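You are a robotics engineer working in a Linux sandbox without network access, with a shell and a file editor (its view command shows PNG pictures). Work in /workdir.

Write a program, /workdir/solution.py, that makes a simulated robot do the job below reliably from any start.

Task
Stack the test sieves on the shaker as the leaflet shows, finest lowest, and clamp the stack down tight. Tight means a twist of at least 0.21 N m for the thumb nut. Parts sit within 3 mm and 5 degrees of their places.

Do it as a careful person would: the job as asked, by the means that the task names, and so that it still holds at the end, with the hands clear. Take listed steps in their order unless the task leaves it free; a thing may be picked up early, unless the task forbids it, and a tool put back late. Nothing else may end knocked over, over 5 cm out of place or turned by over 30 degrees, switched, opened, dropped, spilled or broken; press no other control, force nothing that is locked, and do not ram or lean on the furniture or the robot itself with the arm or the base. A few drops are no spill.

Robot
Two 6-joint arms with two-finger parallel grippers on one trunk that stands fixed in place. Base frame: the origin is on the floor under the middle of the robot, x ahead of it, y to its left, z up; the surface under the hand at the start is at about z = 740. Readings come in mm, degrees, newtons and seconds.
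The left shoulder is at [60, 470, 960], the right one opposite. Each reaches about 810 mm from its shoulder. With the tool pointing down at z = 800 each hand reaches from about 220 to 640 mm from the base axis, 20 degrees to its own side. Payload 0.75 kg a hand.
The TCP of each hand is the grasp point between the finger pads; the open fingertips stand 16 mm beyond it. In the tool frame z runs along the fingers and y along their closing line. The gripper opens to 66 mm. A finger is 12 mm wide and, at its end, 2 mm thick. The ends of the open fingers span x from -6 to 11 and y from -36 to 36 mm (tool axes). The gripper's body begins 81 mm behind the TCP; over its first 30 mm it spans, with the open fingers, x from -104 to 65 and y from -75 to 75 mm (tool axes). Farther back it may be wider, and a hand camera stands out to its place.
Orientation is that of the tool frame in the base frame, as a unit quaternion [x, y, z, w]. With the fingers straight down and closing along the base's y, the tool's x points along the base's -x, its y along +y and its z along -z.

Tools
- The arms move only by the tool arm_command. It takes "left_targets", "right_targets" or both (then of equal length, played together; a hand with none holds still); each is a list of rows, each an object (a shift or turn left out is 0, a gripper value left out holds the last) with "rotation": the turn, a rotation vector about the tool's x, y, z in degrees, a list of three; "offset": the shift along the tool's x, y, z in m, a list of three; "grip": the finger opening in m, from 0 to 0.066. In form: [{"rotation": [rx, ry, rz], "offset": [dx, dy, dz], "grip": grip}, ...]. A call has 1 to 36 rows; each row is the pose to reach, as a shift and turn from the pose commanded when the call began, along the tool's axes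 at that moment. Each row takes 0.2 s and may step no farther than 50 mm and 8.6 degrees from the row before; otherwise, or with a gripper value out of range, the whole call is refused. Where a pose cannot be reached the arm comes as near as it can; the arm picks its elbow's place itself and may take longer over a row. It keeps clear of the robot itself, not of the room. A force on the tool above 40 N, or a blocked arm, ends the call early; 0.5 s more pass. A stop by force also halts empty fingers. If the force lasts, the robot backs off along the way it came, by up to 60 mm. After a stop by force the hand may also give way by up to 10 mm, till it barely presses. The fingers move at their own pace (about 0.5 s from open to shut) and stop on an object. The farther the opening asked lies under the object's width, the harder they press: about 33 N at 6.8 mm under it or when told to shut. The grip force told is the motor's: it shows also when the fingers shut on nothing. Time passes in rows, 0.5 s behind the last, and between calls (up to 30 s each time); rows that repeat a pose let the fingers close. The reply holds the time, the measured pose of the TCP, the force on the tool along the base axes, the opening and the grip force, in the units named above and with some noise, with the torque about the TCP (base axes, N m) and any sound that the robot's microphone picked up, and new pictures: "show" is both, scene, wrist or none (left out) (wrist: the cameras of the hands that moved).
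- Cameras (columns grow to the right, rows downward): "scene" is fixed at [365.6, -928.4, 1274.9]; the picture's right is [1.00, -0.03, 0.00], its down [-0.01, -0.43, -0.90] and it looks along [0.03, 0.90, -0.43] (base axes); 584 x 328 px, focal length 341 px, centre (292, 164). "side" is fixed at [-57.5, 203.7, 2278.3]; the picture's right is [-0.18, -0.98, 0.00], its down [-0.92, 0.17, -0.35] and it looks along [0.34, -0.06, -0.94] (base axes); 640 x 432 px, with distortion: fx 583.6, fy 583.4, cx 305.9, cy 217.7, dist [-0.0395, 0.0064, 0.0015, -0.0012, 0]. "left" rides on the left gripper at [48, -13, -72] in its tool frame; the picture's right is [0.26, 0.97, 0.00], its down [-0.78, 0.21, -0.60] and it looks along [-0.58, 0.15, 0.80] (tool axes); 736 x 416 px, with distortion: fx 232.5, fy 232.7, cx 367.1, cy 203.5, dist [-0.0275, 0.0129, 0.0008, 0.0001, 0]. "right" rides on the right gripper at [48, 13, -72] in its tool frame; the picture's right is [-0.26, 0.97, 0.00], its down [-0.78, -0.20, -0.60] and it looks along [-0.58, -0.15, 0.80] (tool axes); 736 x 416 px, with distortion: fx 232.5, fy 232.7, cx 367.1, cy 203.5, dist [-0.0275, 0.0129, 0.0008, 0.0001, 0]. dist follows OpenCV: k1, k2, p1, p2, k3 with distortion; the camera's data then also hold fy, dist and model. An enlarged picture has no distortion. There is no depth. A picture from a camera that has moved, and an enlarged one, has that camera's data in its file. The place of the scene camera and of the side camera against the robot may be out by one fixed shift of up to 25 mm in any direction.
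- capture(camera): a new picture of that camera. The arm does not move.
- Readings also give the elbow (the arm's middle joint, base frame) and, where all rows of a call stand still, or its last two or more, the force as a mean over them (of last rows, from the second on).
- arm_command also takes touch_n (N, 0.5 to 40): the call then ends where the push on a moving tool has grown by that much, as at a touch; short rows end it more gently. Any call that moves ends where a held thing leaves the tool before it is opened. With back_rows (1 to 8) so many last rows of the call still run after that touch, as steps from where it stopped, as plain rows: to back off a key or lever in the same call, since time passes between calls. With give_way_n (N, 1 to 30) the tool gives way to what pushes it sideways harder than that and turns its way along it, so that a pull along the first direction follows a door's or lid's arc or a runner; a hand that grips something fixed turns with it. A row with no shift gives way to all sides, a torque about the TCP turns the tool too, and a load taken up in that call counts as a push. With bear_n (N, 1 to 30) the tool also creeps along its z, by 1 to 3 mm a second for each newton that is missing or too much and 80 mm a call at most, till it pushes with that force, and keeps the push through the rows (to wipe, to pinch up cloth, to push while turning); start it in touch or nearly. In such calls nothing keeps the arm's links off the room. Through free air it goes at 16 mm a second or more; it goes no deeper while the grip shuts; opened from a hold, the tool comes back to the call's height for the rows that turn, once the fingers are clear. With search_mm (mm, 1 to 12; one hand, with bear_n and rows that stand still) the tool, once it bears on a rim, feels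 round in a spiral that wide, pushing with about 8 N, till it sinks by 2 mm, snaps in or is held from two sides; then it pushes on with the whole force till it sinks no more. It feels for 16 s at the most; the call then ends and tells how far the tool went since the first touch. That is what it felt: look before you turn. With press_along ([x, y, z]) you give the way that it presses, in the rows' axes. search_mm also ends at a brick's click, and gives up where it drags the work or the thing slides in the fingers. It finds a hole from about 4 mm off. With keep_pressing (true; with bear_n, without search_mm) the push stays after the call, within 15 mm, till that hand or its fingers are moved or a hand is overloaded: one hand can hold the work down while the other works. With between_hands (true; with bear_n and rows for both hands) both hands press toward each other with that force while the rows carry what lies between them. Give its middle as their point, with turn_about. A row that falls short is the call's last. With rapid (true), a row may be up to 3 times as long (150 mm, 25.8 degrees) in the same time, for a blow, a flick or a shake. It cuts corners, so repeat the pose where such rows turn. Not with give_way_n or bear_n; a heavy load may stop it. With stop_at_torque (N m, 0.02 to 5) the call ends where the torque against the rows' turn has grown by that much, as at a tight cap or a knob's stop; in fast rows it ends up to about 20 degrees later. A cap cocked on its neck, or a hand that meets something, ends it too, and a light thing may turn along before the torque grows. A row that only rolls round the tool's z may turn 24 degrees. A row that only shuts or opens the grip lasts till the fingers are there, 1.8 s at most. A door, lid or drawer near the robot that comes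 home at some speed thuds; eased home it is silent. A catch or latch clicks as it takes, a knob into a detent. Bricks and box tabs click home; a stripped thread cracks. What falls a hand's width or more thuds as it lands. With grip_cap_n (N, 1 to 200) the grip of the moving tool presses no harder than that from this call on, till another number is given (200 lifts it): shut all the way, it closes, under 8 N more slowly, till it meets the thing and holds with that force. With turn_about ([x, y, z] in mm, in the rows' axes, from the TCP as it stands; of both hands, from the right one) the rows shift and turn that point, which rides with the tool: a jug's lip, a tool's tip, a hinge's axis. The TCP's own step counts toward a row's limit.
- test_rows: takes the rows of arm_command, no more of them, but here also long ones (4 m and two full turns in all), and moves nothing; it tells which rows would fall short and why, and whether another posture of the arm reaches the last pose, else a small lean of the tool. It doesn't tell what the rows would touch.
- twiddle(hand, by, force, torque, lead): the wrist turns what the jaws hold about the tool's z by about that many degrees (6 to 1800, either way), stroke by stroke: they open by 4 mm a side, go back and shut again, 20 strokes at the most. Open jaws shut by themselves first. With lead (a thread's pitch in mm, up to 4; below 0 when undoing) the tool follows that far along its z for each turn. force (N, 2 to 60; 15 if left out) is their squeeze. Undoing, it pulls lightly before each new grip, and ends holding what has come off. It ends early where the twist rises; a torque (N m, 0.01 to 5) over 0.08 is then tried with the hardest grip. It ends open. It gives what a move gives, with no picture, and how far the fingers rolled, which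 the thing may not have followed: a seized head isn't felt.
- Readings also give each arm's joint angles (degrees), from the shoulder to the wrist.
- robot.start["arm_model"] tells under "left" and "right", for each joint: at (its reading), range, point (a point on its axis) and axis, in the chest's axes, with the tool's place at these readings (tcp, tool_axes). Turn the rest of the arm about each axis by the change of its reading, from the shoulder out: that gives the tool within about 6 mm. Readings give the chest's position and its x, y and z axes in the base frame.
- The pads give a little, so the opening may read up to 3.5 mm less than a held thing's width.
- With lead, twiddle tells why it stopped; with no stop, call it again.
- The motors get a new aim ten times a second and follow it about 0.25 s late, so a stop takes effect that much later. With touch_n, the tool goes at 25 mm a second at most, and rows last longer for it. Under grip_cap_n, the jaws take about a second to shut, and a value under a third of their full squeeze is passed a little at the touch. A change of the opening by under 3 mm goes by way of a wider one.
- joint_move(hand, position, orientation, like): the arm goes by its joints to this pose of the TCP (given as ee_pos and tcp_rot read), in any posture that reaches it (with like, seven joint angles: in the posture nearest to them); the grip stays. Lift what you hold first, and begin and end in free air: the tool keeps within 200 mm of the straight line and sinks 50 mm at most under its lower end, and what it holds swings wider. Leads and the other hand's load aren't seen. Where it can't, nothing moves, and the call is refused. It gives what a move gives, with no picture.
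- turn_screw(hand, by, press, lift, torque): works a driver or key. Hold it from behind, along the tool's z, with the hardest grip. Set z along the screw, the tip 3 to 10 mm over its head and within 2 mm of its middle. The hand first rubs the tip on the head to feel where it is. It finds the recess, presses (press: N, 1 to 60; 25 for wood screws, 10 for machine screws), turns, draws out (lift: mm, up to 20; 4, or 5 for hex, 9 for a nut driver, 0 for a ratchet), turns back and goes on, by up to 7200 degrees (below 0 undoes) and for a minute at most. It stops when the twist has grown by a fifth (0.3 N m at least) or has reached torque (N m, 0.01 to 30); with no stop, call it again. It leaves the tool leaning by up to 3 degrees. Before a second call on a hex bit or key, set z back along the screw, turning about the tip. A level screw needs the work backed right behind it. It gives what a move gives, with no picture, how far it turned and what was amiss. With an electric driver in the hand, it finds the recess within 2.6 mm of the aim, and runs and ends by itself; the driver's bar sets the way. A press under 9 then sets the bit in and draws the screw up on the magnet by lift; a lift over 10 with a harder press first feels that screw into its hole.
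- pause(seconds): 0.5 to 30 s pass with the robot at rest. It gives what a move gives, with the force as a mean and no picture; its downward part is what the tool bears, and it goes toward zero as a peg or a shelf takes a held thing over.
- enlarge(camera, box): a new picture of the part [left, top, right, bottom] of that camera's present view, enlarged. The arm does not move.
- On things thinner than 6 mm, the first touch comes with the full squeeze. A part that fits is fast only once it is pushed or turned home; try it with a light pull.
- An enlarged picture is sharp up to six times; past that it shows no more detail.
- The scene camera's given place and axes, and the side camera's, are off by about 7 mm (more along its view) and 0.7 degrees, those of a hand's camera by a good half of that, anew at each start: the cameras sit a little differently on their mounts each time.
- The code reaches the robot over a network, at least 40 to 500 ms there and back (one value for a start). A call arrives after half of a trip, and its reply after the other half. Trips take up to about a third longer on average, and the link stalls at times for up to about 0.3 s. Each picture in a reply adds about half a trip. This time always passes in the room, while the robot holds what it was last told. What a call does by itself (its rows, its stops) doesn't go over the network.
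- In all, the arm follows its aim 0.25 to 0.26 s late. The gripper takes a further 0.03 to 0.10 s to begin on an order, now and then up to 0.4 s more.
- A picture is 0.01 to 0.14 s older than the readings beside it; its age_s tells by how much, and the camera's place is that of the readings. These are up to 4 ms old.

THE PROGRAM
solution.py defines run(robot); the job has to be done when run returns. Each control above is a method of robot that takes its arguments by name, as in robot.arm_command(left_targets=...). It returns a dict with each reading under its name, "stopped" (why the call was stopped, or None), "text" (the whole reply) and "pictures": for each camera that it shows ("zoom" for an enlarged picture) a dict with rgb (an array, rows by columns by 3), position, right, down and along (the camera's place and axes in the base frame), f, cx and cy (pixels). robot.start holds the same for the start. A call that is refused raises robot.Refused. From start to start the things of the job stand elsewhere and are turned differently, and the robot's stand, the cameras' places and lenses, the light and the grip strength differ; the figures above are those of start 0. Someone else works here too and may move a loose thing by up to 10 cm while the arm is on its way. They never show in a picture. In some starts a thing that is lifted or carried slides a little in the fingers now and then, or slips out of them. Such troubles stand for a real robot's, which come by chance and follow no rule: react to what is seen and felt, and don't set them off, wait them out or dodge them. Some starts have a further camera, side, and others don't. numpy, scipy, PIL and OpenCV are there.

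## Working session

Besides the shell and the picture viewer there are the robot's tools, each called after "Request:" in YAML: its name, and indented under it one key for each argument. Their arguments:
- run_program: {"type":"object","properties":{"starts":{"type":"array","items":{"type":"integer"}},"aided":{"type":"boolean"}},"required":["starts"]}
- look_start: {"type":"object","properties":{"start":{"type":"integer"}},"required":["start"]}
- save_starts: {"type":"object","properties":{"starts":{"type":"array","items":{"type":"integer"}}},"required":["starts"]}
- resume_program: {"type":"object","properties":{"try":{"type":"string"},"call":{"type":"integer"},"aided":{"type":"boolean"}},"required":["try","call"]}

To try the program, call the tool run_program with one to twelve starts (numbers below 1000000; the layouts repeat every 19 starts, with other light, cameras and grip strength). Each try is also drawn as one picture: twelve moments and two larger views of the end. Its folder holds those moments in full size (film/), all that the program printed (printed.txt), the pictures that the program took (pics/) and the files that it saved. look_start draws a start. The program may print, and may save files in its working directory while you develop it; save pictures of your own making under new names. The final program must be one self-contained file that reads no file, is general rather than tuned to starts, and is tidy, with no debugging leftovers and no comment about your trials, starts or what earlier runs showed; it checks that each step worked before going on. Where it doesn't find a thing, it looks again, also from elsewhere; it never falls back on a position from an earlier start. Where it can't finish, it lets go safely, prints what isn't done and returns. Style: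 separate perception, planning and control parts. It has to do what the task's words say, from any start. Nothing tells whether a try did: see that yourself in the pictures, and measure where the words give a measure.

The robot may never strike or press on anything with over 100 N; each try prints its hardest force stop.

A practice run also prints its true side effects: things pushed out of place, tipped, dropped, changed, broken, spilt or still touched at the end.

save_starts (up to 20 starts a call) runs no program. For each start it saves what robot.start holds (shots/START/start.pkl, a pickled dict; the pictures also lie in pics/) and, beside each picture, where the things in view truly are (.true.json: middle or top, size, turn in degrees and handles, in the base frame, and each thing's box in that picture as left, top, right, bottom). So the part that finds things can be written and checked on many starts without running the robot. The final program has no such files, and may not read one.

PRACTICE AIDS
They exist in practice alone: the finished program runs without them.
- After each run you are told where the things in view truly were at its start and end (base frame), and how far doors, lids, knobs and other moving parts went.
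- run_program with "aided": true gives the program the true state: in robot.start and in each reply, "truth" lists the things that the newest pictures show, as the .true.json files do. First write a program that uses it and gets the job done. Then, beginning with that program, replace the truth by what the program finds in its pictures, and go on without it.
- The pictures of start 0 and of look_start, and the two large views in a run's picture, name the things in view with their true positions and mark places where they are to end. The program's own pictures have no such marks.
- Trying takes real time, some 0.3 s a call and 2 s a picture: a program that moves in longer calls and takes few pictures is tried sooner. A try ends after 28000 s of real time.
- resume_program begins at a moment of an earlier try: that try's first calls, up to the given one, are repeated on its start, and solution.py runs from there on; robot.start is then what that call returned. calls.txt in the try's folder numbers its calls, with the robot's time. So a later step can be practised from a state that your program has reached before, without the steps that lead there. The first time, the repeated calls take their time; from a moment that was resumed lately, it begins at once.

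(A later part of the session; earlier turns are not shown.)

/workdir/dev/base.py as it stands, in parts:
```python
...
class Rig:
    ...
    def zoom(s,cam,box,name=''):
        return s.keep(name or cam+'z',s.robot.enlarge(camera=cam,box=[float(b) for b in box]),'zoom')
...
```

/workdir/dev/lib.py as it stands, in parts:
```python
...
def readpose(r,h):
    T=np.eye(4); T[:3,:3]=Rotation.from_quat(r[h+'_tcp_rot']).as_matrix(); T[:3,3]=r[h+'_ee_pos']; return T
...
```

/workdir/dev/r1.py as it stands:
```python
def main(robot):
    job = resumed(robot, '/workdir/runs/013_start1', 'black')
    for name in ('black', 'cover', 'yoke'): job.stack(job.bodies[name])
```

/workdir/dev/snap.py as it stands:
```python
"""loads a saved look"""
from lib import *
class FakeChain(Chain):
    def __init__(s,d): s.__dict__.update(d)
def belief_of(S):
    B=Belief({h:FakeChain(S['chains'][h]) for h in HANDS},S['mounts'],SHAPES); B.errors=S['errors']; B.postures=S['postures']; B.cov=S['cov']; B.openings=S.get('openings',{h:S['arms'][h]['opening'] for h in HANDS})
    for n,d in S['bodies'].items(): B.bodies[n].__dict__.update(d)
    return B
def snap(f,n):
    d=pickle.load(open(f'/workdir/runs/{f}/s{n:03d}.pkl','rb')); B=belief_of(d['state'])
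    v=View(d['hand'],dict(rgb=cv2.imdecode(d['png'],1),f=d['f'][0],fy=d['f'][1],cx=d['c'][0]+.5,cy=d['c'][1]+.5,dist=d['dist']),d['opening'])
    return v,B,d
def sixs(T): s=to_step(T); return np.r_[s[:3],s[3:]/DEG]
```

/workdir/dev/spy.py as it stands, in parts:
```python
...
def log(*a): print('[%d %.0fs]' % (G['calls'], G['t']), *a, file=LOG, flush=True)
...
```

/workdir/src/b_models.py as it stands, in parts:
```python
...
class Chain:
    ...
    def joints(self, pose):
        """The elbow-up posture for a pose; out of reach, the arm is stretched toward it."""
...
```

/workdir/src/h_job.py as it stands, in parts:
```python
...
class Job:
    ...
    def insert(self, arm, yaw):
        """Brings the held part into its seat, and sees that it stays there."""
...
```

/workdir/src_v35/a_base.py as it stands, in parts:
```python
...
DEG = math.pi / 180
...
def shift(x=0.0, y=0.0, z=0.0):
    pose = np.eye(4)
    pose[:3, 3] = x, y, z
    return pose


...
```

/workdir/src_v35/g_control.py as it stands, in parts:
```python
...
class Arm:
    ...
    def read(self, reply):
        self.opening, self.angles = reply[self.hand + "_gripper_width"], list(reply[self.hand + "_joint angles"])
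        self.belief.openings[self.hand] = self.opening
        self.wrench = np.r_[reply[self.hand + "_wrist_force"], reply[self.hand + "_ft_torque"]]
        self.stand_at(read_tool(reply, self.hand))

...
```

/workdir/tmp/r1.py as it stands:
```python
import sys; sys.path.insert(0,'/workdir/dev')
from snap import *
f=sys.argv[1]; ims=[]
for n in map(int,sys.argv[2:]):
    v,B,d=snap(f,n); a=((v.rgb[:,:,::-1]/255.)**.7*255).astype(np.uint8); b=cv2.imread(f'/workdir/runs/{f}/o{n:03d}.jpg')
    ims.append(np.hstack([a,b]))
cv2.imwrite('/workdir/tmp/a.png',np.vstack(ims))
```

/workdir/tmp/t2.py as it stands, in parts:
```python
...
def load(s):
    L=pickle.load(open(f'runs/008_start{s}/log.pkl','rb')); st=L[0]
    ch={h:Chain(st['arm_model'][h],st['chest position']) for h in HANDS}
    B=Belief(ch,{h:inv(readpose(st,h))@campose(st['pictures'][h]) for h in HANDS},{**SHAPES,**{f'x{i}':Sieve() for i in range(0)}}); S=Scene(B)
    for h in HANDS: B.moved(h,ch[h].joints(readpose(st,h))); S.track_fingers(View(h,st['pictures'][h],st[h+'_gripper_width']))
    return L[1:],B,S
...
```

```bash
cd /workdir; cat > tmp/v2.py <<'E'
import pickle,glob,re,sys,numpy as np
for d in sorted(glob.glob('/workdir/runs/03[0-9]_*')):
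    try: M=pickle.load(open(d+'/moves.pkl','rb')); L=open(d+'/log.txt').read()
    except Exception: continue
    tw=re.findall(r'\[(\d+) \d+s\]  TWIST ([\d.]+)',L)
    if not tw: continue
    out=[]
    for c,t in tw:
        c=int(c); ms=[m for m in M if c-6<=m[0]<=c-2]
        g=max(max(m[3]['left_grasp_force'],m[3]['right_grasp_force']) for m in ms)
        out.append('%.2f (%.0f N)'%(float(t),g))
    print(d.split('/')[-1],out)
E
python tmp/v2.py; grep -B24 "TWIST" runs/039_start50/log.txt | cut -c1-170 | head -60
```

```text
033_start1 ['0.42 (25 N)', '0.45 (25 N)']
033_start15 ['0.44 (26 N)', '0.40 (25 N)']
033_start16 ['0.49 (33 N)', '0.48 (33 N)']
033_start18 ['0.44 (34 N)', '0.52 (33 N)']
033_start5 ['0.48 (26 N)', '0.43 (26 N)']
033_start7 ['0.47 (30 N)', '0.49 (30 N)']
033_start9 ['0.37 (26 N)', '0.41 (25 N)']
039_start36 ['0.32 (22 N)', '0.33 (21 N)']
039_start38 ['0.39 (26 N)', '0.39 (25 N)']
039_start39 ['0.35 (22 N)', '0.37 (22 N)']
039_start40 ['0.45 (26 N)', '0.51 (26 N)']
039_start44 ['0.45 (33 N)', '0.47 (33 N)']
039_start49 ['0.55 (34 N)', '0.45 (34 N)']
039_start50 ['0.30 (21 N)', '0.32 (21 N)', '0.33 (21 N)']
039_start52 ['0.43 (22 N)', '0.44 (22 N)']
[568 929s]     track stud FAIL sup 0.00 sh 0.00 sc -inf [-0.  0.  0.  0. -0.  0.]
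[568 929s]     track stud FAIL sup 0.66 sh 0.53 sc 0.44 [ 0.01 -0.01  0.01  0.   -0.04  0.09]
[568 929s]  GAP 0.65 [-0.15  0.18 -6.85  0.   -0.01 16.27]
[568 929s]  tighten right first nut 
[569 931s]   swing 70 lean 36 [-0.17 -0.06 -0.64  0.3   0.17 -0.19] [12.5   9.1   0.8  -0.03  0.12  0.15] 49.4
[571 933s]   swing 67 lean 36 [ 0.09 -0.15 -0.22  0.07 -0.01 -0.43] [11.8   9.2   1.7  -0.04  0.11  0.29] 31.3
[572 934s]   swing 64 lean 36 [-0.1   0.16 -0.24 -0.13  0.11 -0.48] [10.7   8.7   1.5  -0.04  0.19  0.28] 31.2
[573 935s]   swing 61 lean 36 [ 0.18  0.6  -0.11  0.05 -0.13 -0.27] [10.2   6.8   2.   -0.08  0.23  0.22] 31.1
[574 936s]   swing 58 lean 36 [ 0.91  0.91 -0.21  0.05  0.06 -0.4 ] [10.1   7.1   1.6  -0.09  0.23  0.14] 30.9
[575 937s]   swing 55 lean 36 [ 1.4   1.72 -0.29 -0.01 -0.16 -0.07] [ 8.2   6.5  -0.1   0.02  0.23  0.17] 30.4
[576 938s]   swing 52 lean 36 [ 1.04  1.02 -0.27  0.14  0.16 -0.47] [ 9.7   7.    1.8  -0.05  0.2   0.41] 30.4
[577 938s]   swing 49 lean 36 [ 0.31  0.53 -0.03  0.37  0.34 -0.52] [ 9.7   7.6   1.7  -0.02  0.24  0.45] 30.5
[578 939s]   swing 46 lean 36 [ 0.23  0.29 -0.07  0.07  0.01 -0.63] [10.    8.8   0.7  -0.06  0.12  0.41] 31.1
[579 940s]   swing 43 lean 36 [-0.02 -0.04 -0.15 -0.06  0.42 -0.32] [ 9.    6.7  -0.6   0.14 -0.13  0.16] 31.0
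[580 941s]   swing 40 lean 36 [-0.02 -0.01 -0.03  0.28  0.25 -0.31] [ -8.3  -10.6   -0.2    0.19   0.02   0.28] 31.5
[581 942s]   swing 37 lean 36 [-0.03 -0.04 -0.06 -0.01  0.32 -0.3 ] [ -8.9  -10.1   -0.1    0.07   0.     0.28] 31.5
[582 943s]   swing 34 lean 36 [-0.15 -0.41 -0.14  0.16  0.28 -0.38] [-6.6  -9.1   0.4   0.1  -0.03  0.28] 31.4
[583 944s]   swing 31 lean 36 [-0.44 -0.6  -0.11 -0.06  0.   -0.25] [ -9.1  -10.3    0.     0.09  -0.03   0.16] 31.5
[584 945s]   swing 28 lean 36 [-0.98 -1.06  0.12 -0.01 -0.01 -0.07] [-7.   -9.7   0.7   0.14  0.01  0.14] 30.9
[585 946s]   swing 25 lean 36 [-0.61 -0.74  0.15 -0.15 -0.03 -0.07] [-6.5  -9.5   0.    0.14  0.03  0.21] 30.8
[586 947s]   swing 22 lean 36 [-0.58 -0.57 -0.02  0.01  0.16 -0.34] [ -6.7  -10.4    0.     0.18   0.07   0.36] 30.5
[587 948s]   swing 19 lean 36 [-0.13 -0.4   0.02  0.01  0.2  -0.43] [ -6.3  -10.5    0.     0.08   0.01   0.48] 30.9
[588 948s]   swing 16 lean 36 [-0.29 -0.44  0.06 -0.09  0.24 -0.56] [-6.3  -9.5  -0.2   0.05 -0.02  0.36] 31.0
[590 953s]   swing 100 lean 36 [-0.54  0.62  1.54  0.15  0.04 -0.1 ] [-14.3   -8.2   -2.4   -0.07  -0.05  -0.13] 49.7
[590 953s]  TWIST 0.30000000000000004
--
[599 978s]     track stud FAIL sup 0.00 sh 0.00 sc -inf [ 0.  0.  0.  0. -0. -0.]
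[599 978s]     track stud FAIL sup 0.61 sh 0.53 sc 0.46 [ 0.02 -0.    0.01  0.   -0.04  0.09]
[599 978s]  GAP 0.54 [-0.15  0.18 -6.96  0.   -0.01 16.27]
[599 978s]  tighten right first nut 
[600 980s]   swing 70 lean 36 [-0.22  0.51 -0.32  0.19  0.02 -0.41] [12.6   8.4   0.9  -0.04  0.08  0.1 ] 50.1
[602 982s]   swing 67 lean 36 [-0.1   0.06 -0.03  0.35  0.16 -0.29] [12.4   7.9   0.7  -0.08  0.19  0.3 ] 31.4
[603 983s]   swing 64 lean 36 [-0.19 -0.04 -0.14  0.07  0.34 -0.23] [12.8   9.7  -0.2   0.    0.11  0.27] 31.3
[604 984s]   swing 61 lean 36 [ 0.21  0.57 -0.01 -0.03  0.01 -0.3 ] [11.4   8.5   1.   -0.06  0.16  0.24] 31.4
[605 985s]   swing 58 lean 36 [ 0.67  1.29 -0.1   0.04  0.02 -0.25] [10.7   7.5  -0.3  -0.04  0.22  0.23] 31.1
[606 986s]   swing 55 lean 36 [ 1.05  1.8  -0.07  0.09 -0.1  -0.04] [ 8.7   7.4   1.2  -0.06  0.18  0.13] 30.8
[607 987s]   swing 52 lean 36 [ 1.05  1.48 -0.03  0.01 -0.21 -0.27] [ 8.6   6.7   2.4  -0.05  0.22  0.21] 30.8
[608 988s]   swing 49 lean 36 [ 0.71  0.87  0.    0.1   0.08 -0.48] [ 7.8   7.1   1.4  -0.03  0.2   0.33] 30.7
[609 989s]   swing 46 lean 36 [ 0.49  0.28  0.16  0.33  0.25 -0.53] [ 8.3   6.6   0.4  -0.03  0.18  0.42] 30.9
[610 990s]   swing 43 lean 36 [ 0.38  0.23  0.11  0.06  0.24 -0.45] [ 8.4   7.3   1.4  -0.03  0.15  0.32] 31.4
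[611 991s]   swing 40 lean 36 [ 0.27  0.05  0.11  0.24  0.25 -0.21] [ -9.4  -10.    -0.2    0.13  -0.01   0.3 ] 31.4
[612 992s]   swing 37 lean 36 [-0.33 -0.36 -0.19  0.17  0.13 -0.25] [ -8.5  -10.1   -0.2    0.15  -0.03   0.35] 31.5
[613 992s]   swing 34 lean 36 [-0.44 -0.49 -0.2  -0.12  0.2  -0.23] [ -7.7  -10.1   -0.1    0.16   0.03   0.28] 31.4
[614 993s]   swing 31 lean 36 [-0.66 -0.59 -0.19 -0.23  0.22 -0.29] [-7.   -9.8  -0.5   0.08 -0.05  0.32] 31.5
[615 994s]   swing 28 lean 36 [-1.4  -0.96  0.04 -0.24  0.31  0.  ] [-7.4  -9.5   0.    0.13  0.02  0.12] 31.4
[616 995s]   swing 25 lean 36 [-1.33 -0.79 -0.01 -0.05  0.22 -0.13] [-4.2  -5.4   0.3   0.08 -0.03  0.17] 30.9
[617 996s]   swing 22 lean 36 [-0.68 -0.44 -0.07 -0.11  0.21  0.  ] [-5.6  -9.4  -1.    0.14  0.04  0.17] 30.7
[618 997s]   swing 19 lean 36 [-0.03 -0.32 -0.    0.29  0.1  -0.1 ] [ -8.7  -12.1   -0.3    0.1   -0.04   0.36] 30.6
[619 998s]   swing 16 lean 36 [ 0.34 -0.13 -0.05  0.31 -0.18 -0.45] [ -7.7  -10.4   -0.2    0.14   0.     0.49] 30.8
[621 1002s]   swing 100 lean 36 [0.02 0.29 1.83 0.47 0.21 0.02] [-12.9   -9.2   -3.1   -0.11  -0.02  -0.14] 50.1
[621 1002s]  TWIST 0.31999999999999995
--
[730 1259s]     track stud FAIL sup 0.00 sh 0.00 sc -inf [-0. -0.  0. -0.  0. -0.]
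[730 1259s]     track stud FAIL sup 0.00 sh 0.00 sc -inf [-0. -0.  0. -0.  0. -0.]
[730 1259s]  GAP 0.46 [ -0.27  -0.02  -7.04  -0.     0.   -13.72]
[730 1259s]  tighten left second nut 
[731 1261s]   swing -10 lean 16 [ 0.86 -0.14 -0.79  0.11  0.1  -0.19] [  9.9  -10.5    2.     0.11   0.03   0.08] 50.1
[733 1263s]   swing -13 lean 16 [ 0.77  0.6  -0.89  0.3  -0.01 -0.12] [ 10.7  -10.7    2.1    0.17   0.05   0.3 ] 31.6
[734 1264s]   swing -16 lean 16 [ 0.28  0.7  -0.79  0.26 -0.07  0.04] [  9.3  -11.2    2.8    0.2    0.08   0.24] 31.5
[735 1265s]   swing -19 lean 16 [ 0.59  0.61 -0.7   0.26 -0.13 -0.25] [10.   -9.7   2.7   0.18  0.06  0.17] 31.1
```

```bash
cd /workdir; sed -n '/\[2[67][0-9] /,/\[322 /p' runs/039_start50/log.txt | cut -c1-170 | head -110
```

```text
[261 381s]   look 61 right [251.  15. 692. 264.]
[261 381s]     track black OK sup 0.93 sh 0.63 sc 0.65 [-0.01 -0.05 -0.2   0.16 -0.03 -0.  ]
[263 384s]   dock [ -0.2   -0.99 -16.26   0.33   0.19  -0.1 ] -> [-0.01 -0.56 -0.32 -0.19  0.06  0.21]
[264 384s]   sink 10.8 [ 0.29  0.36 -2.18 -0.1  -0.05 -0.15] F [ 0.4  -0.3   6.1  -0.21  0.09  0.  ] w 2.0
[264 384s]  release black [-0.   -0.   -0.32 -0.2   0.22  0.  ]
[267 388s]   look 62 right [224.   0. 665. 250.]
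[267 388s]     track black OK sup 0.87 sh 0.73 sc 0.61 [ 0.27  0.02 -0.32  0.02  0.   -0.  ]
[267 388s]  rests True [ 0.26  0.02 -0.    0.    0.    0.  ]
[267 388s] MOVE black label left twist 90 lean 14 spin 240 turn -45 cost 1.3 None 0.0s
[267 388s]  pick black left
[267 388s]  park right
[270 398s]   look 63 left [238.   9. 641. 237.]
[270 398s]     track black OK sup 0.91 sh 0.91 sc 0.71 [ 1.21  0.02 -1.32  0.09  0.29 -0.02]
[272 400s]   dock [ -1.27   0.52 -30.25   0.03  -0.05   0.04] -> [-0.33 -1.55  2.47  0.19 -0.09 -0.27]
[273 400s]   look 64 left [224.  31. 665. 280.]
[273 400s]     track black FAIL sup 0.09 sh 0.75 sc 0.04 [ 0.25 -0.03  0.06 -0.01  0.02 -0.01]
[274 400s]   look 65 left None
[274 400s] TROUBLE Trouble('the black is not where it was')
[274 400s]  stack black
[276 405s]   look 66 left [160   0 576 235]
[276 405s]     track shaker OK sup 0.95 sh 0.75 sc 0.75 [-1.52 -0.03  0.09  0.2   0.14  0.16]
[278 407s]   look 67 left [160   0 576 235]
[278 407s]     track shaker OK sup 0.95 sh 0.23 sc 0.75 [-1.32 -0.58 -0.48 -0.11  0.18  0.04]
[278 407s]     track second nut OK sup 0.98 sh 1.00 sc 0.72 [ 1.62 -0.38  0.14 -0.09 -0.03  0.24]
[278 407s]     adopt black [ 327.04 -139.73  764.  ] sc 0.60
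[278 407s] MOVE black label left twist 90 lean -20 spin 61 turn -46 cost 3.2 None 0.1s
[278 407s]  pick black left
[281 416s]   look 68 left [260.  87. 573. 264.]
[281 416s]     track black OK sup 0.97 sh 0.73 sc 0.72 [-1.35  0.09 -1.37  0.04  0.   -0.11]
[283 418s]   dock [ -0.36  -1.13 -29.17   0.13   0.07  -0.11] -> [-1.17 -1.31  2.5  -0.08 -0.17 -0.38]
[284 418s]   look 69 left [239.  75. 635. 299.]
[284 418s]     track black OK sup 0.97 sh 0.69 sc 0.73 [-0.64  0.42 -0.51 -0.1  -0.19 -0.18]
[286 421s]   dock [-0.91 -2.42  2.84 -0.05 -0.26 -0.45] -> [-0.92  1.61 -1.01 -0.02 -0.27 -0.6 ]
[288 422s]   dock [-0.92  1.61 -1.01 -0.02 -0.27 -0.6 ] -> [ 0.24 -0.07  0.36 -0.13 -0.23 -0.63]
[289 424s]   sink 16.6 [ 0.59  0.22 -0.36  0.06  0.02  0.35] F [-0.2   0.2   2.2   0.08  0.08 -0.02] w 20.4
[292 426s]   look 70 left [224.  66. 666. 316.]
[292 426s]     track black OK sup 0.97 sh 0.53 sc 0.76 [-0.04  0.63 -1.04 -0.75 -0.04 -0.11]
[292 426s]  insert left 
[296 441s]   look 71 left [223.  67. 665. 317.]
[296 441s]     track black OK sup 0.99 sh 0.53 sc 0.74 [-1.    1.45 -1.71 -5.17 -2.95 -0.92]
[296 441s]     track shaker OK sup 0.98 sh 0.23 sc 0.78 [ 0.82  0.44  0.2  -0.05 -0.24 -0.14]
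[296 441s]     track orange OK sup 0.96 sh 0.14 sc 0.60 [-0.48  0.   -0.01 -0.   -0.07  0.04]
[296 441s]     track red OK sup 0.91 sh 0.25 sc 0.64 [ 0.13  0.05 -0.02  0.01  0.02  0.01]
[298 444s]   dock [ -0.72  -1.75 -11.41   5.25   2.7    1.03] -> [ 5.86 -2.19 -3.33  0.25  0.73 -0.41]
[299 444s]   look 72 left [222.  66. 664. 316.]
[299 444s]     track black OK sup 0.97 sh 0.53 sc 0.72 [-0.67 -0.21 -0.51  0.35 -0.2   0.04]
[299 444s]     track shaker OK sup 0.98 sh 0.17 sc 0.77 [ 0.72  0.22 -0.66  0.12 -0.12  0.05]
[299 444s]     track orange OK sup 0.90 sh 0.18 sc 0.57 [ 0.29  0.14  0.09 -0.01  0.05  0.01]
[299 444s]     track red OK sup 0.88 sh 0.38 sc 0.55 [-0.02 -0.72 -0.21  0.12  0.03  0.02]
[301 446s]   dock [ 7.4  -3.5   0.32 -0.15  0.59 -0.39] -> [ 7.36 -4.95  5.22 -0.22 -0.03  0.05]
[302 446s]   look 73 left [223.  66. 664. 316.]
[302 446s]     track black OK sup 0.98 sh 0.53 sc 0.73 [-0.39 -0.07 -0.21  0.24 -0.28 -0.  ]
[302 446s]     track shaker OK sup 0.90 sh 0.17 sc 0.71 [ 1.27 -0.93  0.45 -0.21 -0.2  -0.07]
[302 446s]     track orange OK sup 0.96 sh 0.16 sc 0.61 [-0.1   0.07  0.04 -0.01 -0.03 -0.01]
[302 446s]     track red OK sup 0.90 sh 0.39 sc 0.59 [-0.55 -0.48  0.6   0.09 -0.02  0.03]
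[304 449s]   dock [ 7.73 -5.93  4.35 -0.17  0.18  0.1 ] -> [ 8.42 -6.97  2.36 -0.14 -0.26  0.15]
[305 449s]   look 74 left [223.  67. 664. 316.]
[305 449s]     track black OK sup 0.98 sh 0.53 sc 0.74 [-0.05 -0.06  0.05  0.39  0.07  0.01]
[305 449s]     track shaker OK sup 1.00 sh 0.14 sc 0.81 [ 1.02 -0.82  0.32 -0.2  -0.17 -0.11]
[305 449s]     track orange OK sup 0.96 sh 0.16 sc 0.59 [-0.07  0.15  0.04 -0.02 -0.02 -0.01]
[305 449s]     track red OK sup 0.93 sh 0.42 sc 0.60 [-0.35 -0.33  0.61  0.08 -0.    0.04]
[307 451s]   dock [ 9.02 -7.86  3.06 -0.53 -0.51  0.06] -> [ 6.02 -3.32  2.68  0.4   0.6  -0.05]
[308 451s]   look 75 left [223.  67. 664. 316.]
[308 451s]     track black OK sup 0.96 sh 0.53 sc 0.72 [ 0.01 -0.2  -0.08  0.46  0.16  0.11]
[308 451s]     track shaker OK sup 0.90 sh 0.17 sc 0.75 [ 0.13 -0.31  0.48 -0.1  -0.   -0.02]
[308 451s]     track orange OK sup 0.96 sh 0.15 sc 0.59 [-0.24 -0.19 -0.01  0.02 -0.02  0.  ]
[308 451s]     track red OK sup 0.90 sh 0.36 sc 0.62 [-0.07  0.23  0.01 -0.06 -0.02 -0.  ]
[310 454s]   dock [ 6.19 -4.29  2.    0.01  0.43 -0.13] -> [ 6.45 -5.7   4.48 -0.41 -0.26 -0.28]
[311 454s]   sink 3.5 [ 0.11  0.84 -1.78 -0.02  0.18  0.12] F [-8.2   7.5  -0.9  -0.11 -0.01  0.06] w 1.1
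[312 455s]   sink 5.3 [-1.4   1.5   1.44  0.25  0.12  0.03] F [ 8.9  -7.6   3.9   0.07  0.21  0.05] w 1.3
[312 455s]  LOWER black True
[315 458s]  CENTRE [ -4.82   3.14 148.06] -> [ -5.05   3.65 150.73] 3
[315 458s]  release black [-5.39  3.8   0.23  0.26  0.03  0.01]
[318 461s]   look 76 left [239.  55. 593. 255.]
[318 461s]     track black OK sup 0.74 sh 0.77 sc 0.47 [-0.88  1.19 -1.34 -0.13  0.11 -0.02]
[318 461s]  rests True [-0.58  0.84 -1.   -0.06  0.08  0.01]
[318 461s]  stack cover
[318 461s] MOVE cover  left twist 0 lean 16 spin 60 turn -105 cost 1.7 None 0.2s
[318 461s]  pick cover left
[320 468s]   look 77 left [179.   0. 575. 223.]
[320 468s]     track cover OK sup 0.95 sh 1.00 sc 0.65 [ 0.2  -0.06  0.08  0.08 -0.08 -0.02]
[322 470s]   dock [ -0.8   -1.47 -28.36   0.1    0.18   0.07] -> [ 0.12  1.8  -0.31 -0.01  0.21 -0.49]
```

```bash
cd /workdir; sed -n '/\[22[0-9] /,/\[240 /p' runs/039_start39/log.txt | cut -c1-170 | head -50; cat tmp/q1.py; python tmp/q1.py runs/039_*
```

```text
[220 317s]   dock [-2.71 -0.64 -8.12 -0.41  0.93 -0.26] -> [ 3.83 -2.24  4.27 -0.26 -0.25  0.16]
[221 317s]   look 47 right [252.  28. 693. 278.]
[221 317s]     track orange OK sup 0.98 sh 0.58 sc 0.81 [-0.13 -0.04  0.19  0.36  0.09  0.09]
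[221 317s]     track shaker OK sup 1.00 sh 0.21 sc 0.85 [-0.1  -0.15  0.02 -0.05  0.06 -0.02]
[221 317s]     track green FAIL sup 0.00 sh 0.00 sc -inf [-0.  0.  0. -0.  0. -0.]
[221 317s]     track yellow FAIL sup 0.00 sh 0.00 sc -inf [ 0.  0.  0.  0. -0.  0.]
[223 320s]   dock [ 1.87 -2.8   1.91 -0.25  0.1  -0.17] -> [ 0.49  2.62  1.67  0.19 -0.06 -0.19]
[225 322s]   dock [ 0.49  2.62  1.67  0.19 -0.06 -0.19] -> [ 1.03 -0.69  1.77  0.42 -0.28  0.08]
[227 324s]   dock [ 1.03 -0.69  1.77  0.42 -0.28  0.08] -> [ 0.41  0.17 -1.11  0.25 -0.21  0.17]
[228 324s]   look 48 right [252.  28. 694. 277.]
[228 324s]     track orange OK sup 0.98 sh 0.58 sc 0.81 [ 0.05 -0.01 -0.38 -0.43 -0.02 -0.02]
[228 324s]     track shaker OK sup 0.98 sh 0.21 sc 0.86 [ 0.19  0.07  0.08 -0.02  0.04 -0.01]
[228 324s]     track green FAIL sup 0.00 sh 0.00 sc -inf [ 0.  0. -0. -0. -0. -0.]
[228 324s]     track yellow FAIL sup 0.00 sh 0.00 sc -inf [ 0.  0.  0. -0. -0. -0.]
[230 326s]   dock [-1.72  0.69 -0.83 -0.12 -0.16  0.16] -> [ 0.42  0.47 -1.08 -0.08  0.01  0.21]
[231 327s]   sink 7.1 [-1.39  0.96 -0.15  0.16  0.26  0.09] F [ 1.9   3.1   2.9  -0.08  0.17  0.03] w 2.1
[232 328s]   sink 3.6 [-0.15 -0.24 -1.16 -0.14 -0.04  0.08] F [ 3.1   5.4   5.2  -0.21  0.21  0.03] w 2.1
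[232 328s]  LOWER orange True
[235 331s]  CENTRE [  0.99  -2.05 114.66] -> [ -0.31  -1.41 114.55] 3
[235 331s]  release orange [ 0.28  0.59  0.05  0.16 -0.14 -0.77]
[238 334s]   look 49 right [255.  46. 660. 275.]
[238 334s]     track orange OK sup 0.89 sh 0.58 sc 0.72 [-0.94  0.69  0.35 -0.93 -0.56  0.02]
[238 334s]  rests True [-0.6   0.41  0.27 -0.78 -0.44  0.  ]
[238 334s]  stack red
[238 334s] MOVE red label left twist -90 lean -10 spin 427 turn 98 cost 1.3 None 0.0s
[238 334s]  pick red left
[238 334s]  park right
[242 347s]   look 50 left [ 84.   4. 495. 236.]
[242 347s]     track red OK sup 0.90 sh 0.71 sc 0.65 [-0.03  0.13 -0.24 -0.03 -0.11 -0.01]
[244 349s]   dock [ -1.28  -0.59 -29.11  -0.04   0.19   0.28] -> [-0.07 -0.52  0.81  0.02 -0.2  -0.37]
[245 349s]   look 51 left [ 50.   2. 492. 251.]
[245 349s]     track red OK sup 0.93 sh 0.67 sc 0.69 [-0.18 -0.35  0.16  0.03 -0.02  0.01]
[246 350s]   sink 15.6 [ 0.21  1.83 -0.83  0.48  0.04 -0.34] F [ 2.   -0.2   2.8   0.05  0.11 -0.1 ] w 19.8
[249 353s]   look 52 left [ 33.   2. 486. 259.]
[249 353s]     track red OK sup 0.98 sh 0.58 sc 0.76 [-1.07 -0.7   0.1  -0.25 -0.14  0.18]
[249 353s]  insert left 
[251 360s]   look 53 left [ 31.   6. 482. 260.]
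[251 360s]     track red OK sup 0.98 sh 0.58 sc 0.78 [-0.02 -0.1  -0.23 -0.02 -0.22  0.06]
[251 360s]     track shaker OK sup 0.93 sh 0.10 sc 0.83 [-0.44  0.13  0.12  0.01  0.07 -0.  ]
[251 360s]     track yellow FAIL sup 0.80 sh 0.09 sc 0.61 [ 0.26 -0.21  0.07 -0.01  0.07 -0.01]
[251 360s]     track orange OK sup 0.74 sh 0.14 sc 0.56 [ 0.31 -0.05  0.07 -0.01  0.09  0.  ]
[253 363s]   dock [  0.4   -1.8  -12.96  -0.19  -0.53  -0.06] -> [-2.2   0.18 -1.64  0.11  0.53 -0.  ]
[254 363s]   look 54 left [ 33.   6. 482. 260.]
[254 363s]     track red OK sup 0.96 sh 0.58 sc 0.79 [-0.   -0.01 -0.01  0.03 -0.04  0.01]
[254 363s]     track shaker OK sup 0.92 sh 0.09 sc 0.84 [-0.17  0.1   0.25  0.    0.02  0.01]
[254 363s]     track yellow FAIL sup 0.93 sh 0.08 sc 0.69 [ 0.52  0.96  0.1  -0.12  0.13  0.05]
[254 363s]     track orange FAIL sup 0.88 sh 0.10 sc 0.54 [-0.19 -0.05 -0.03  0.01 -0.06  0.01]
[256 366s]   dock [-0.78 -0.13 -0.56 -0.04  0.29  0.07] -> [-1.47  0.48 -2.36 -0.03  0.37 -0.06]
[258 368s]   dock [-1.47  0.48 -2.36 -0.03  0.37 -0.06] -> [-0.96 -0.57 -0.3   0.05  0.42 -0.28]
[260 370s]   dock [-0.96 -0.57 -0.3   0.05  0.42 -0.28] -> [ 0.35  0.08 -0.56 -0.02  0.52 -0.12]
import pickle,sys,numpy as np
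from numpy.linalg import inv
np.set_printoptions(precision=1,suppress=True,linewidth=200)
for f in sys.argv[1:]:
    S=pickle.load(open(f+'/mark_end.pkl','rb'));B=S['bodies'];sh=B['shaker']['pose']
    print(f[-12:],' '.join('%s'%(inv(sh)@B[n]['pose'])[:2,3] for n in ("pan", "purple", "blue", "green", "yellow", "orange", "red", "black","cover","yoke") if B[n]['pose'] is not None))
/039_start36 [-0.1  0.3] [-0.5 -0.9] [-0.3  0.8] [-0.3  0.8] [-0.1  0.6] [-0.2 -0.4] [-1.1 -0.7] [-1.3 -0.7] [-0.3 -0.5] [0.9 0.1]
/039_start38 [ 0.4 -0.5] [ 0.8 -0.4] [ 0.9 -0.6] [0.9 0.1] [ 0.2 -0.4] [ 0.7 -0.1] [-0.1 -0.5] [ 0.  -1.4] [ 0.4 -1.2] [ 0.6 -0.5]
/039_start39 [-0.3 -0.1] [ 0.6 -0.6] [ 0.3 -0.6] [ 0.8 -1.2] [-0.  -1.2] [ 0.  -1.1] [-0.1 -1.1] [ 1.6 -1.4] [ 0.8 -0.9] [ 0.1 -0.5]
/039_start40 [ 0. -0.] [0.  0.3] [-0.3  0.9] [-0.6  0.5] [-0.3  0.1] [0.1 0.2] [-0.2 -0.3] [-0.2 -0.4] [-0.2  0.2] [0.1 0.3]
/039_start44 [-0.4  0.1] [ 0.2 -0.4] [ 0.2 -0.6] [-0.2 -0.4] [-0.4 -0.9] [1.1 0.6] [0.9 0.3] [ 0.5 -0. ] [ 0.5 -0.6] [ 0.9 -0.5]
/039_start49 [ 0.5 -0.3] [-0.6 -0.7] [-0.7 -0.8] [-0.4 -0.4] [-0.8 -0.3] [ 0.1 -0.3] [-0.2 -0.5] [-0.  -0.2] [-0.1 -0.7] [ 0.9 -0.4]
/039_start50 [0.3 0.3] [0.3 0.1] [0.5 0.4] [0.9 0.8] [0.9 0.3] [ 0.7 -0.4] [ 0.4 -0.2] [-0.  0.] [-0.5 -0.1] [ 0.6 -0.3]
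/039_start52 [ 0.3 -0.5] [ 0.1 -0.8] [ 0.5 -1.3] [ 0.8 -1. ] [ 1.2 -0.8] [ 0.8 -0.4] [ 0.3 -0.3] [ 0.8 -0.3] [ 1.3 -0.3] [ 1.  -0.7]
```

```bash
cd /workdir; cat > tmp/v3.py <<'E'
import sys; sys.path.insert(0,'/workdir/dev')
from snap import *
f,a,b,h=sys.argv[1],int(sys.argv[2]),int(sys.argv[3]),sys.argv[4]
M=pickle.load(open(f'/workdir/runs/{f}/moves.pkl','rb')); S=pickle.load(open(f'/workdir/runs/{f}/mark_end.pkl','rb')); ch=FakeChain(S['chains'][h])
for c,name,k,r in M:
    if a<=c<=b:
        q=ch.joints(readpose(r,h))/DEG
        if name=='joint_move':
            T=shift(*k['position']); T[:3,:3]=Rotation.from_quat(k['orientation']).as_matrix(); aim=ch.joints(T)/DEG
            print(c,name,q,'aim-q',aim-q,np.array(r[h+'_ee_pos']),np.array(r[h+'_wrist_force']))
        else: print(c,name,q,np.array(r[h+'_ee_pos']),np.array(r[h+'_wrist_force']))
E
python tmp/v3.py 039_start50 293 317 left; python tmp/r1.py 039_start50 72 75 76
```

```text
293 arm_command [59.2  38.07 65.63 -6.03 59.53 -1.19] [350.9  17.  939.4] [-0.3 -0.6 -3.8]
294 arm_command [ 48.19  37.14  50.31   6.8   74.39 134.78] [ 407.3   47.2 1028.7] [ 1.1 -0.7 -3.5]
295 arm_command [ 38.64  61.01  20.74  10.44  81.67 142.14] [522.6  54.1 963.1] [-14.5   9.2  -3.7]
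297 joint_move [ 39.63  69.48   4.01   7.24  95.09 146.21] aim-q [ 0.13  0.48 -3.4   0.09  1.07  0.21] [516.2  59.4 958.2] [-5.1  5.8  0.1]
298 joint_move [ 40.02  70.67   2.45   7.22  94.36 146.6 ] aim-q [ 0.24  0.01 -1.34 -0.    0.22  0.13] [517.5  52.9 954.9] [-0.2  1.5  1.2]
300 joint_move [ 39.12  69.     4.56   7.97  94.54 144.99] aim-q [-0.23 -0.2  -4.15  0.39  2.41  0.29] [518.8  61.  961. ] [ 7.  -5.1 -2.5]
301 joint_move [ 39.67  70.44   4.64   7.71  93.5  145.81] aim-q [ 0.22  0.51 -3.53  0.13  1.26  0.36] [517.9  55.2 945.6] [-5.9  7.  -1.1]
303 joint_move [ 39.15  71.3    0.     8.08  97.4  146.05] aim-q [-0.36 -2.62  0.4   0.53 -0.33 -0.65] [517.3  61.5 960.3] [ 2.1 -1.7 -4.4]
304 joint_move [ 39.41  70.9    3.15   8.23  94.63 145.79] aim-q [ 0.38 -0.07 -2.04 -0.15  0.26  0.48] [517.8  56.6 948.6] [-4.6  4.3  1.8]
306 joint_move [ 39.15  69.83   3.06   8.36  94.68 145.57] aim-q [-0.32 -1.17 -2.65  0.31  1.38 -0.18] [519.5  58.3 960.7] [ 5.8 -4.8 -1.6]
307 joint_move [ 39.52  68.99   7.06   8.24  91.25 145.54] aim-q [ 0.3   1.82 -5.95 -0.1   2.92  0.72] [520.   53.1 949.1] [ 3.5 -0.7  1.2]
309 joint_move [ 39.    71.52   0.     8.71  96.86 145.49] aim-q [-0.31 -2.78  0.4   0.28 -0.2  -0.23] [518.3  60.  958.6] [ 4.2 -5.  -3.2]
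310 joint_move [ 39.34  69.95   5.47   8.41  92.69 145.76] aim-q [ 0.35  0.93 -4.36  0.05  1.78  0.36] [519.6  55.3 947. ] [ 4.8 -2.5  4.8]
311 joint_move [ 39.46  69.38   6.92   8.28  91.7  145.56] aim-q [-0.02 -0.42 -1.3   0.16  0.19 -0.49] [519.4  54.4 945.4] [-8.2  7.5 -0.9]
312 joint_move [ 39.43  68.71   9.6    8.39  89.48 145.18] aim-q [ 0.   -1.18 -0.14  0.03  0.02 -0.47] [520.7  53.1 938.7] [ 8.9 -7.6  3.9]
313 joint_move [ 39.42  68.63   9.29   8.4   89.99 145.23] aim-q [ 0.    0.72 -3.39  0.04  1.55  0.41] [520.   53.8 941.1] [-8.8  7.4 -1.2]
314 joint_move [ 39.41  69.27   7.97   8.41  90.67 145.23] aim-q [ 0.    2.5  -6.85  0.07  3.21  0.83] [520.4  53.6 941.3] [-8.3  7.1  0. ]
315 joint_move [ 39.41  69.46   7.59   8.41  90.85 145.26] aim-q [-0.    2.35 -6.48  0.07  2.99  0.79] [520.5  53.5 941.3] [-8.5  6.1 -0.1]
316 arm_command [ 39.43  70.48   5.96   8.27  91.78 145.69] [520.7  53.7 939. ] [-7.5  6.6 -0.4]
317 arm_command [ 39.47  69.81   0.     8.29  96.98 146.35] [515.4  57.7 976.6] [ 2.4 -1.9 -3.2]
```

View /workdir/tmp/a.png

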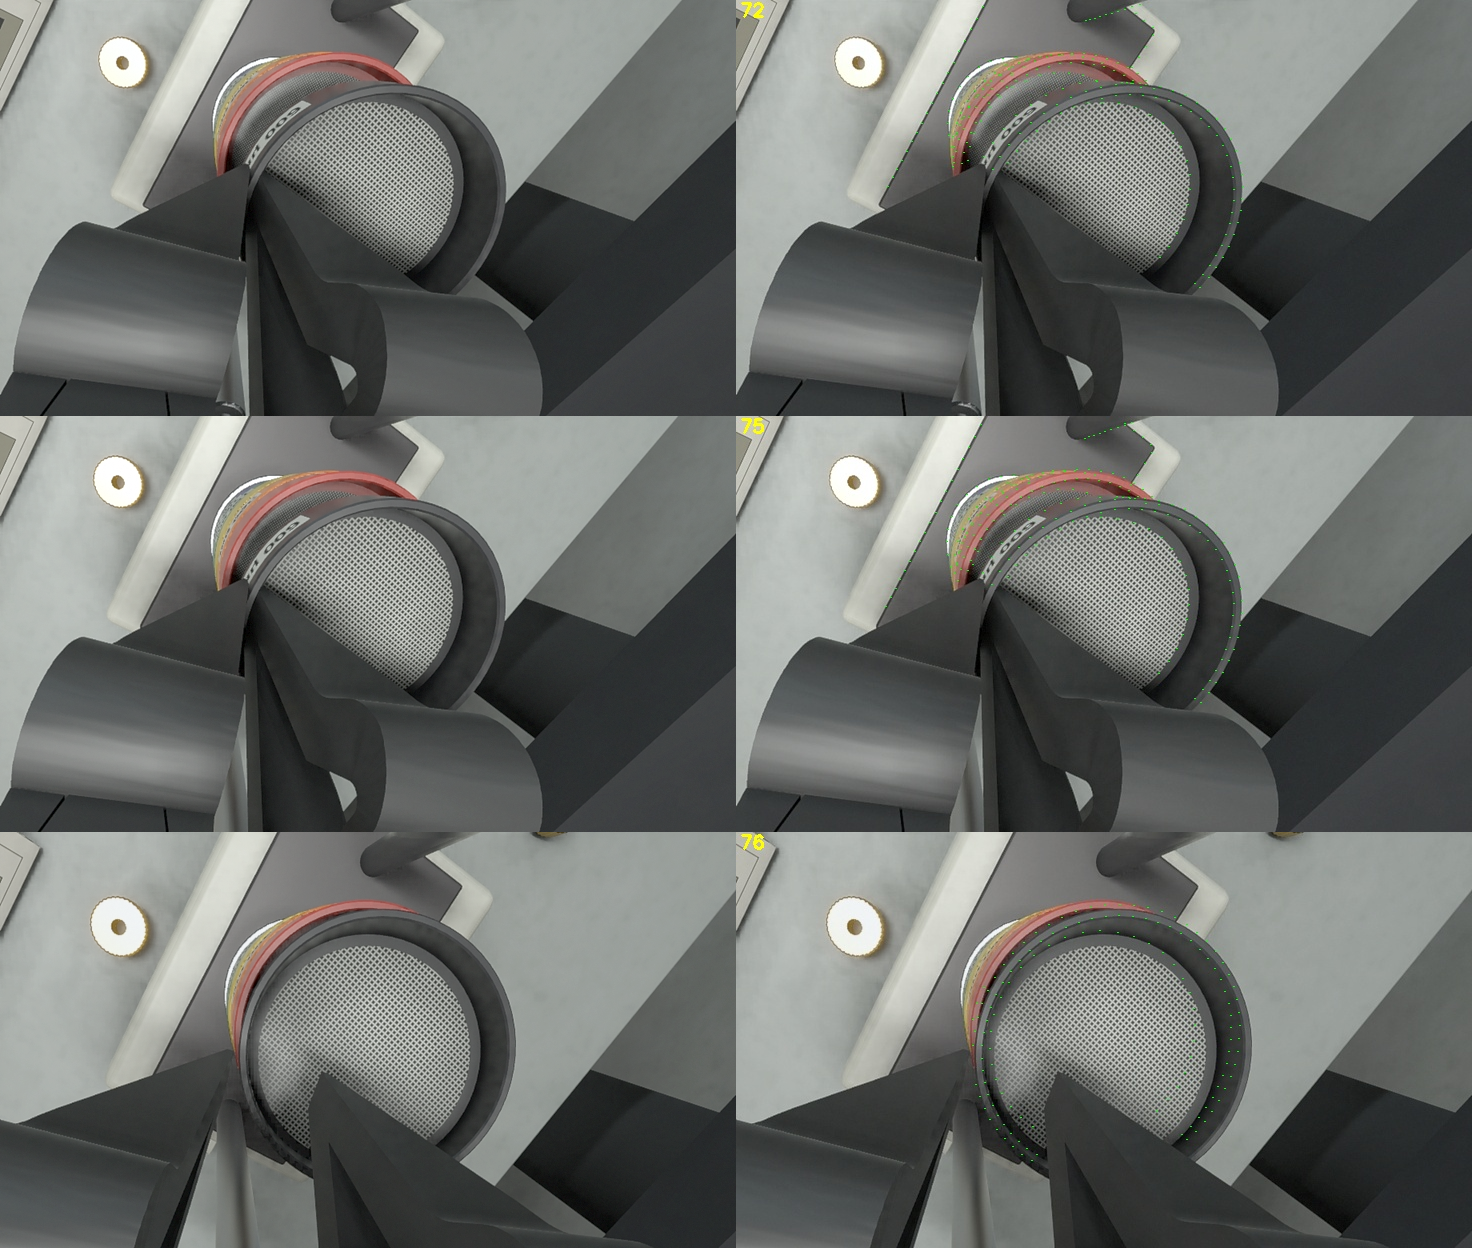

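```bash
cd /workdir; ls runs/039_start50 | grep -v -E "^(o|s)[0-9]+\.(jpg|pkl)|mark_"; grep -h MOVE runs/039_*/log.txt | grep -E "purple|blue|green|yellow|orange|red|black" | grep -v label | head -20; ls start0/pics; cat start0/pics/000_scene.json | head -c 600
```

```text
calls.txt
film
film.png
log.txt
moves.pkl
pics
printed.txt
solution.py
start.pkl
[94 147s] MOVE purple  left twist 90 lean 35 spin 195 turn 45 cost 3.3 None 0.1s
[310 418s] MOVE black  right twist 90 lean 21 spin 286 turn 44 cost 3.9 [357.24  55.19] 2.8s
[334 452s] MOVE black  left twist 90 lean 14 spin 210 turn -15 cost 1.5 None 0.3s
[223 323s] MOVE red  left twist -90 lean -10 spin 90 turn 75 cost 1.2 None 0.1s
000_left.json
000_left.png
000_right.json
000_right.png
000_scene.json
000_scene.png
000_side.json
000_side.png
{"position": [365.6, -928.4, 1274.9], "right": [0.9995, -0.0322, 0.0], "down": [-0.0137, -0.4263, -0.9045], "along": [0.0291, 0.904, -0.4265], "f": 340.8, "cx": 292.0, "cy": 164.0, "age_s": 0.015}
```

View /workdir/start0/pics/000_scene.png

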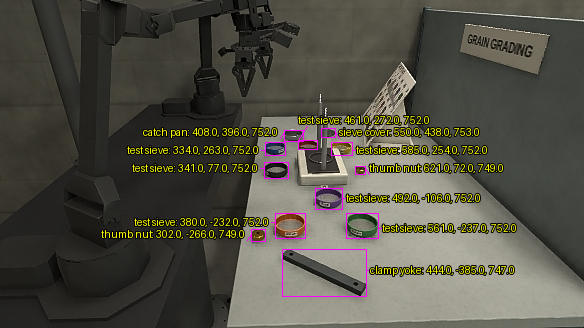

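```bash
cd /workdir; ls tmp | head -200 | tr '\n' ' '; ls runs | head -30 | tr '\n' ' '; ls runs/001_*/pics 2>/dev/null | head -40; ls *.md notes* 2>/dev/null
```

```text
M.pkl X.pkl a.png b.png c1.py c2.py cal0.pkl cal16.pkl camerr.py clut.npy dims.py e1.py e1b.py e2.py e3.py e4.py e5.py e6.py f1.py f2.py f3.py g1.py g2.py g3.py g4.py g5.py grid.py j1.py j2.py j3.py j4.py j5.py j6.py j7.py j8.py lay.py m1.py m_scene0.png m_scene1.png m_scene2.png m_side0.png m_side1.png m_side2.png mont.py n3.py o0 o1 o16 o2 p1.py p2.py p3.py p4.py p5.py p6.py p7.py p8.py panlooks.pkl q.py q1.py q2.py q3.pkl q3.py q4.pkl q4.py q5.py q6.py r1.py r10.py r11.py r12.py r13.py r2.py r3.py r4.py r5.py r6.py r7.py r7b.py r8.py r9.py rows19.pkl rows24.pkl shakers.pkl showlog.py t1.py t2.py t3.py t4.py t5.py t6.py t7.py t8.py truth0.json truth1.json truth10.json truth11.json truth12.json truth13.json truth14.json truth15.json truth16.json truth17.json truth18.json truth2.json truth3.json truth4.json truth5.json truth6.json truth7.json truth8.json truth9.json u1.py u2.py v1.py v2.py v3.py 002_start0 003_start0 004_start0 005_start0 005_start16 006_start0 007_start0 008_start19 008_start20 008_start21 008_start22 008_start23 008_start24 008_start25 008_start26 008_start27 008_start28 009_start0 010_start0 011_start0 012_start0 013_start1 013_start2 013_start3 014_start6 015_start1 016_start1 017_start1 018_start1 019_start8 
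```

```bash
cd /workdir; for d in runs/00[2-7]*; do echo $d $(ls $d/pics | wc -l); done; ls runs/002_start0/pics | head -30; ls /workdir /workdir/dev
```

```text
runs/002_start0 22
runs/003_start0 32
runs/004_start0 72
runs/005_start0 104
runs/005_start16 104
runs/006_start0 44
runs/007_start0 10
000_left.json
000_left.png
000_right.json
000_right.png
000_scene.json
000_scene.png
000_side.json
000_side.png
001_zoom.json
001_zoom.png
002_zoom.json
002_zoom.png
003_zoom.json
003_zoom.png
004_zoom.json
004_zoom.png
005_zoom.json
005_zoom.png
006_zoom.json
006_zoom.png
007_zoom.json
007_zoom.png
/workdir:
dev
pics
runs
shots
solution.py
src
src_v28
src_v33
src_v35
start0
tmp

/workdir/dev:
base.py
build.py
e1.py
e2.py
e3.py
e4.py
ed.py
kin0.py
l1.py
lib.py
n1.py
n2.py
n3.py
n4.py
off.py
ov.py
r1.py
r2.py
r3.py
r4.py
snap.py
spy.py
t_fetch.py
t_hang.py
t_rake.py
x1.py
x2.py
x3.py
x4.py
x5.py
```

```bash
cd /workdir; python - <<'E'
import cv2,glob,numpy as np
L=[cv2.resize(cv2.imread(f),(490,277)) for f in sorted(glob.glob('runs/003_start0/pics/*zoom.png'))[:6]+sorted(glob.glob('runs/002_start0/pics/*zoom.png'))[:6]]
while len(L)%3: L.append(L[0]*0)
cv2.imwrite('tmp/a.png',np.vstack([np.hstack(L[i:i+3]) for i in range(0,len(L),3)]))
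E
```

```text
(no output)
```

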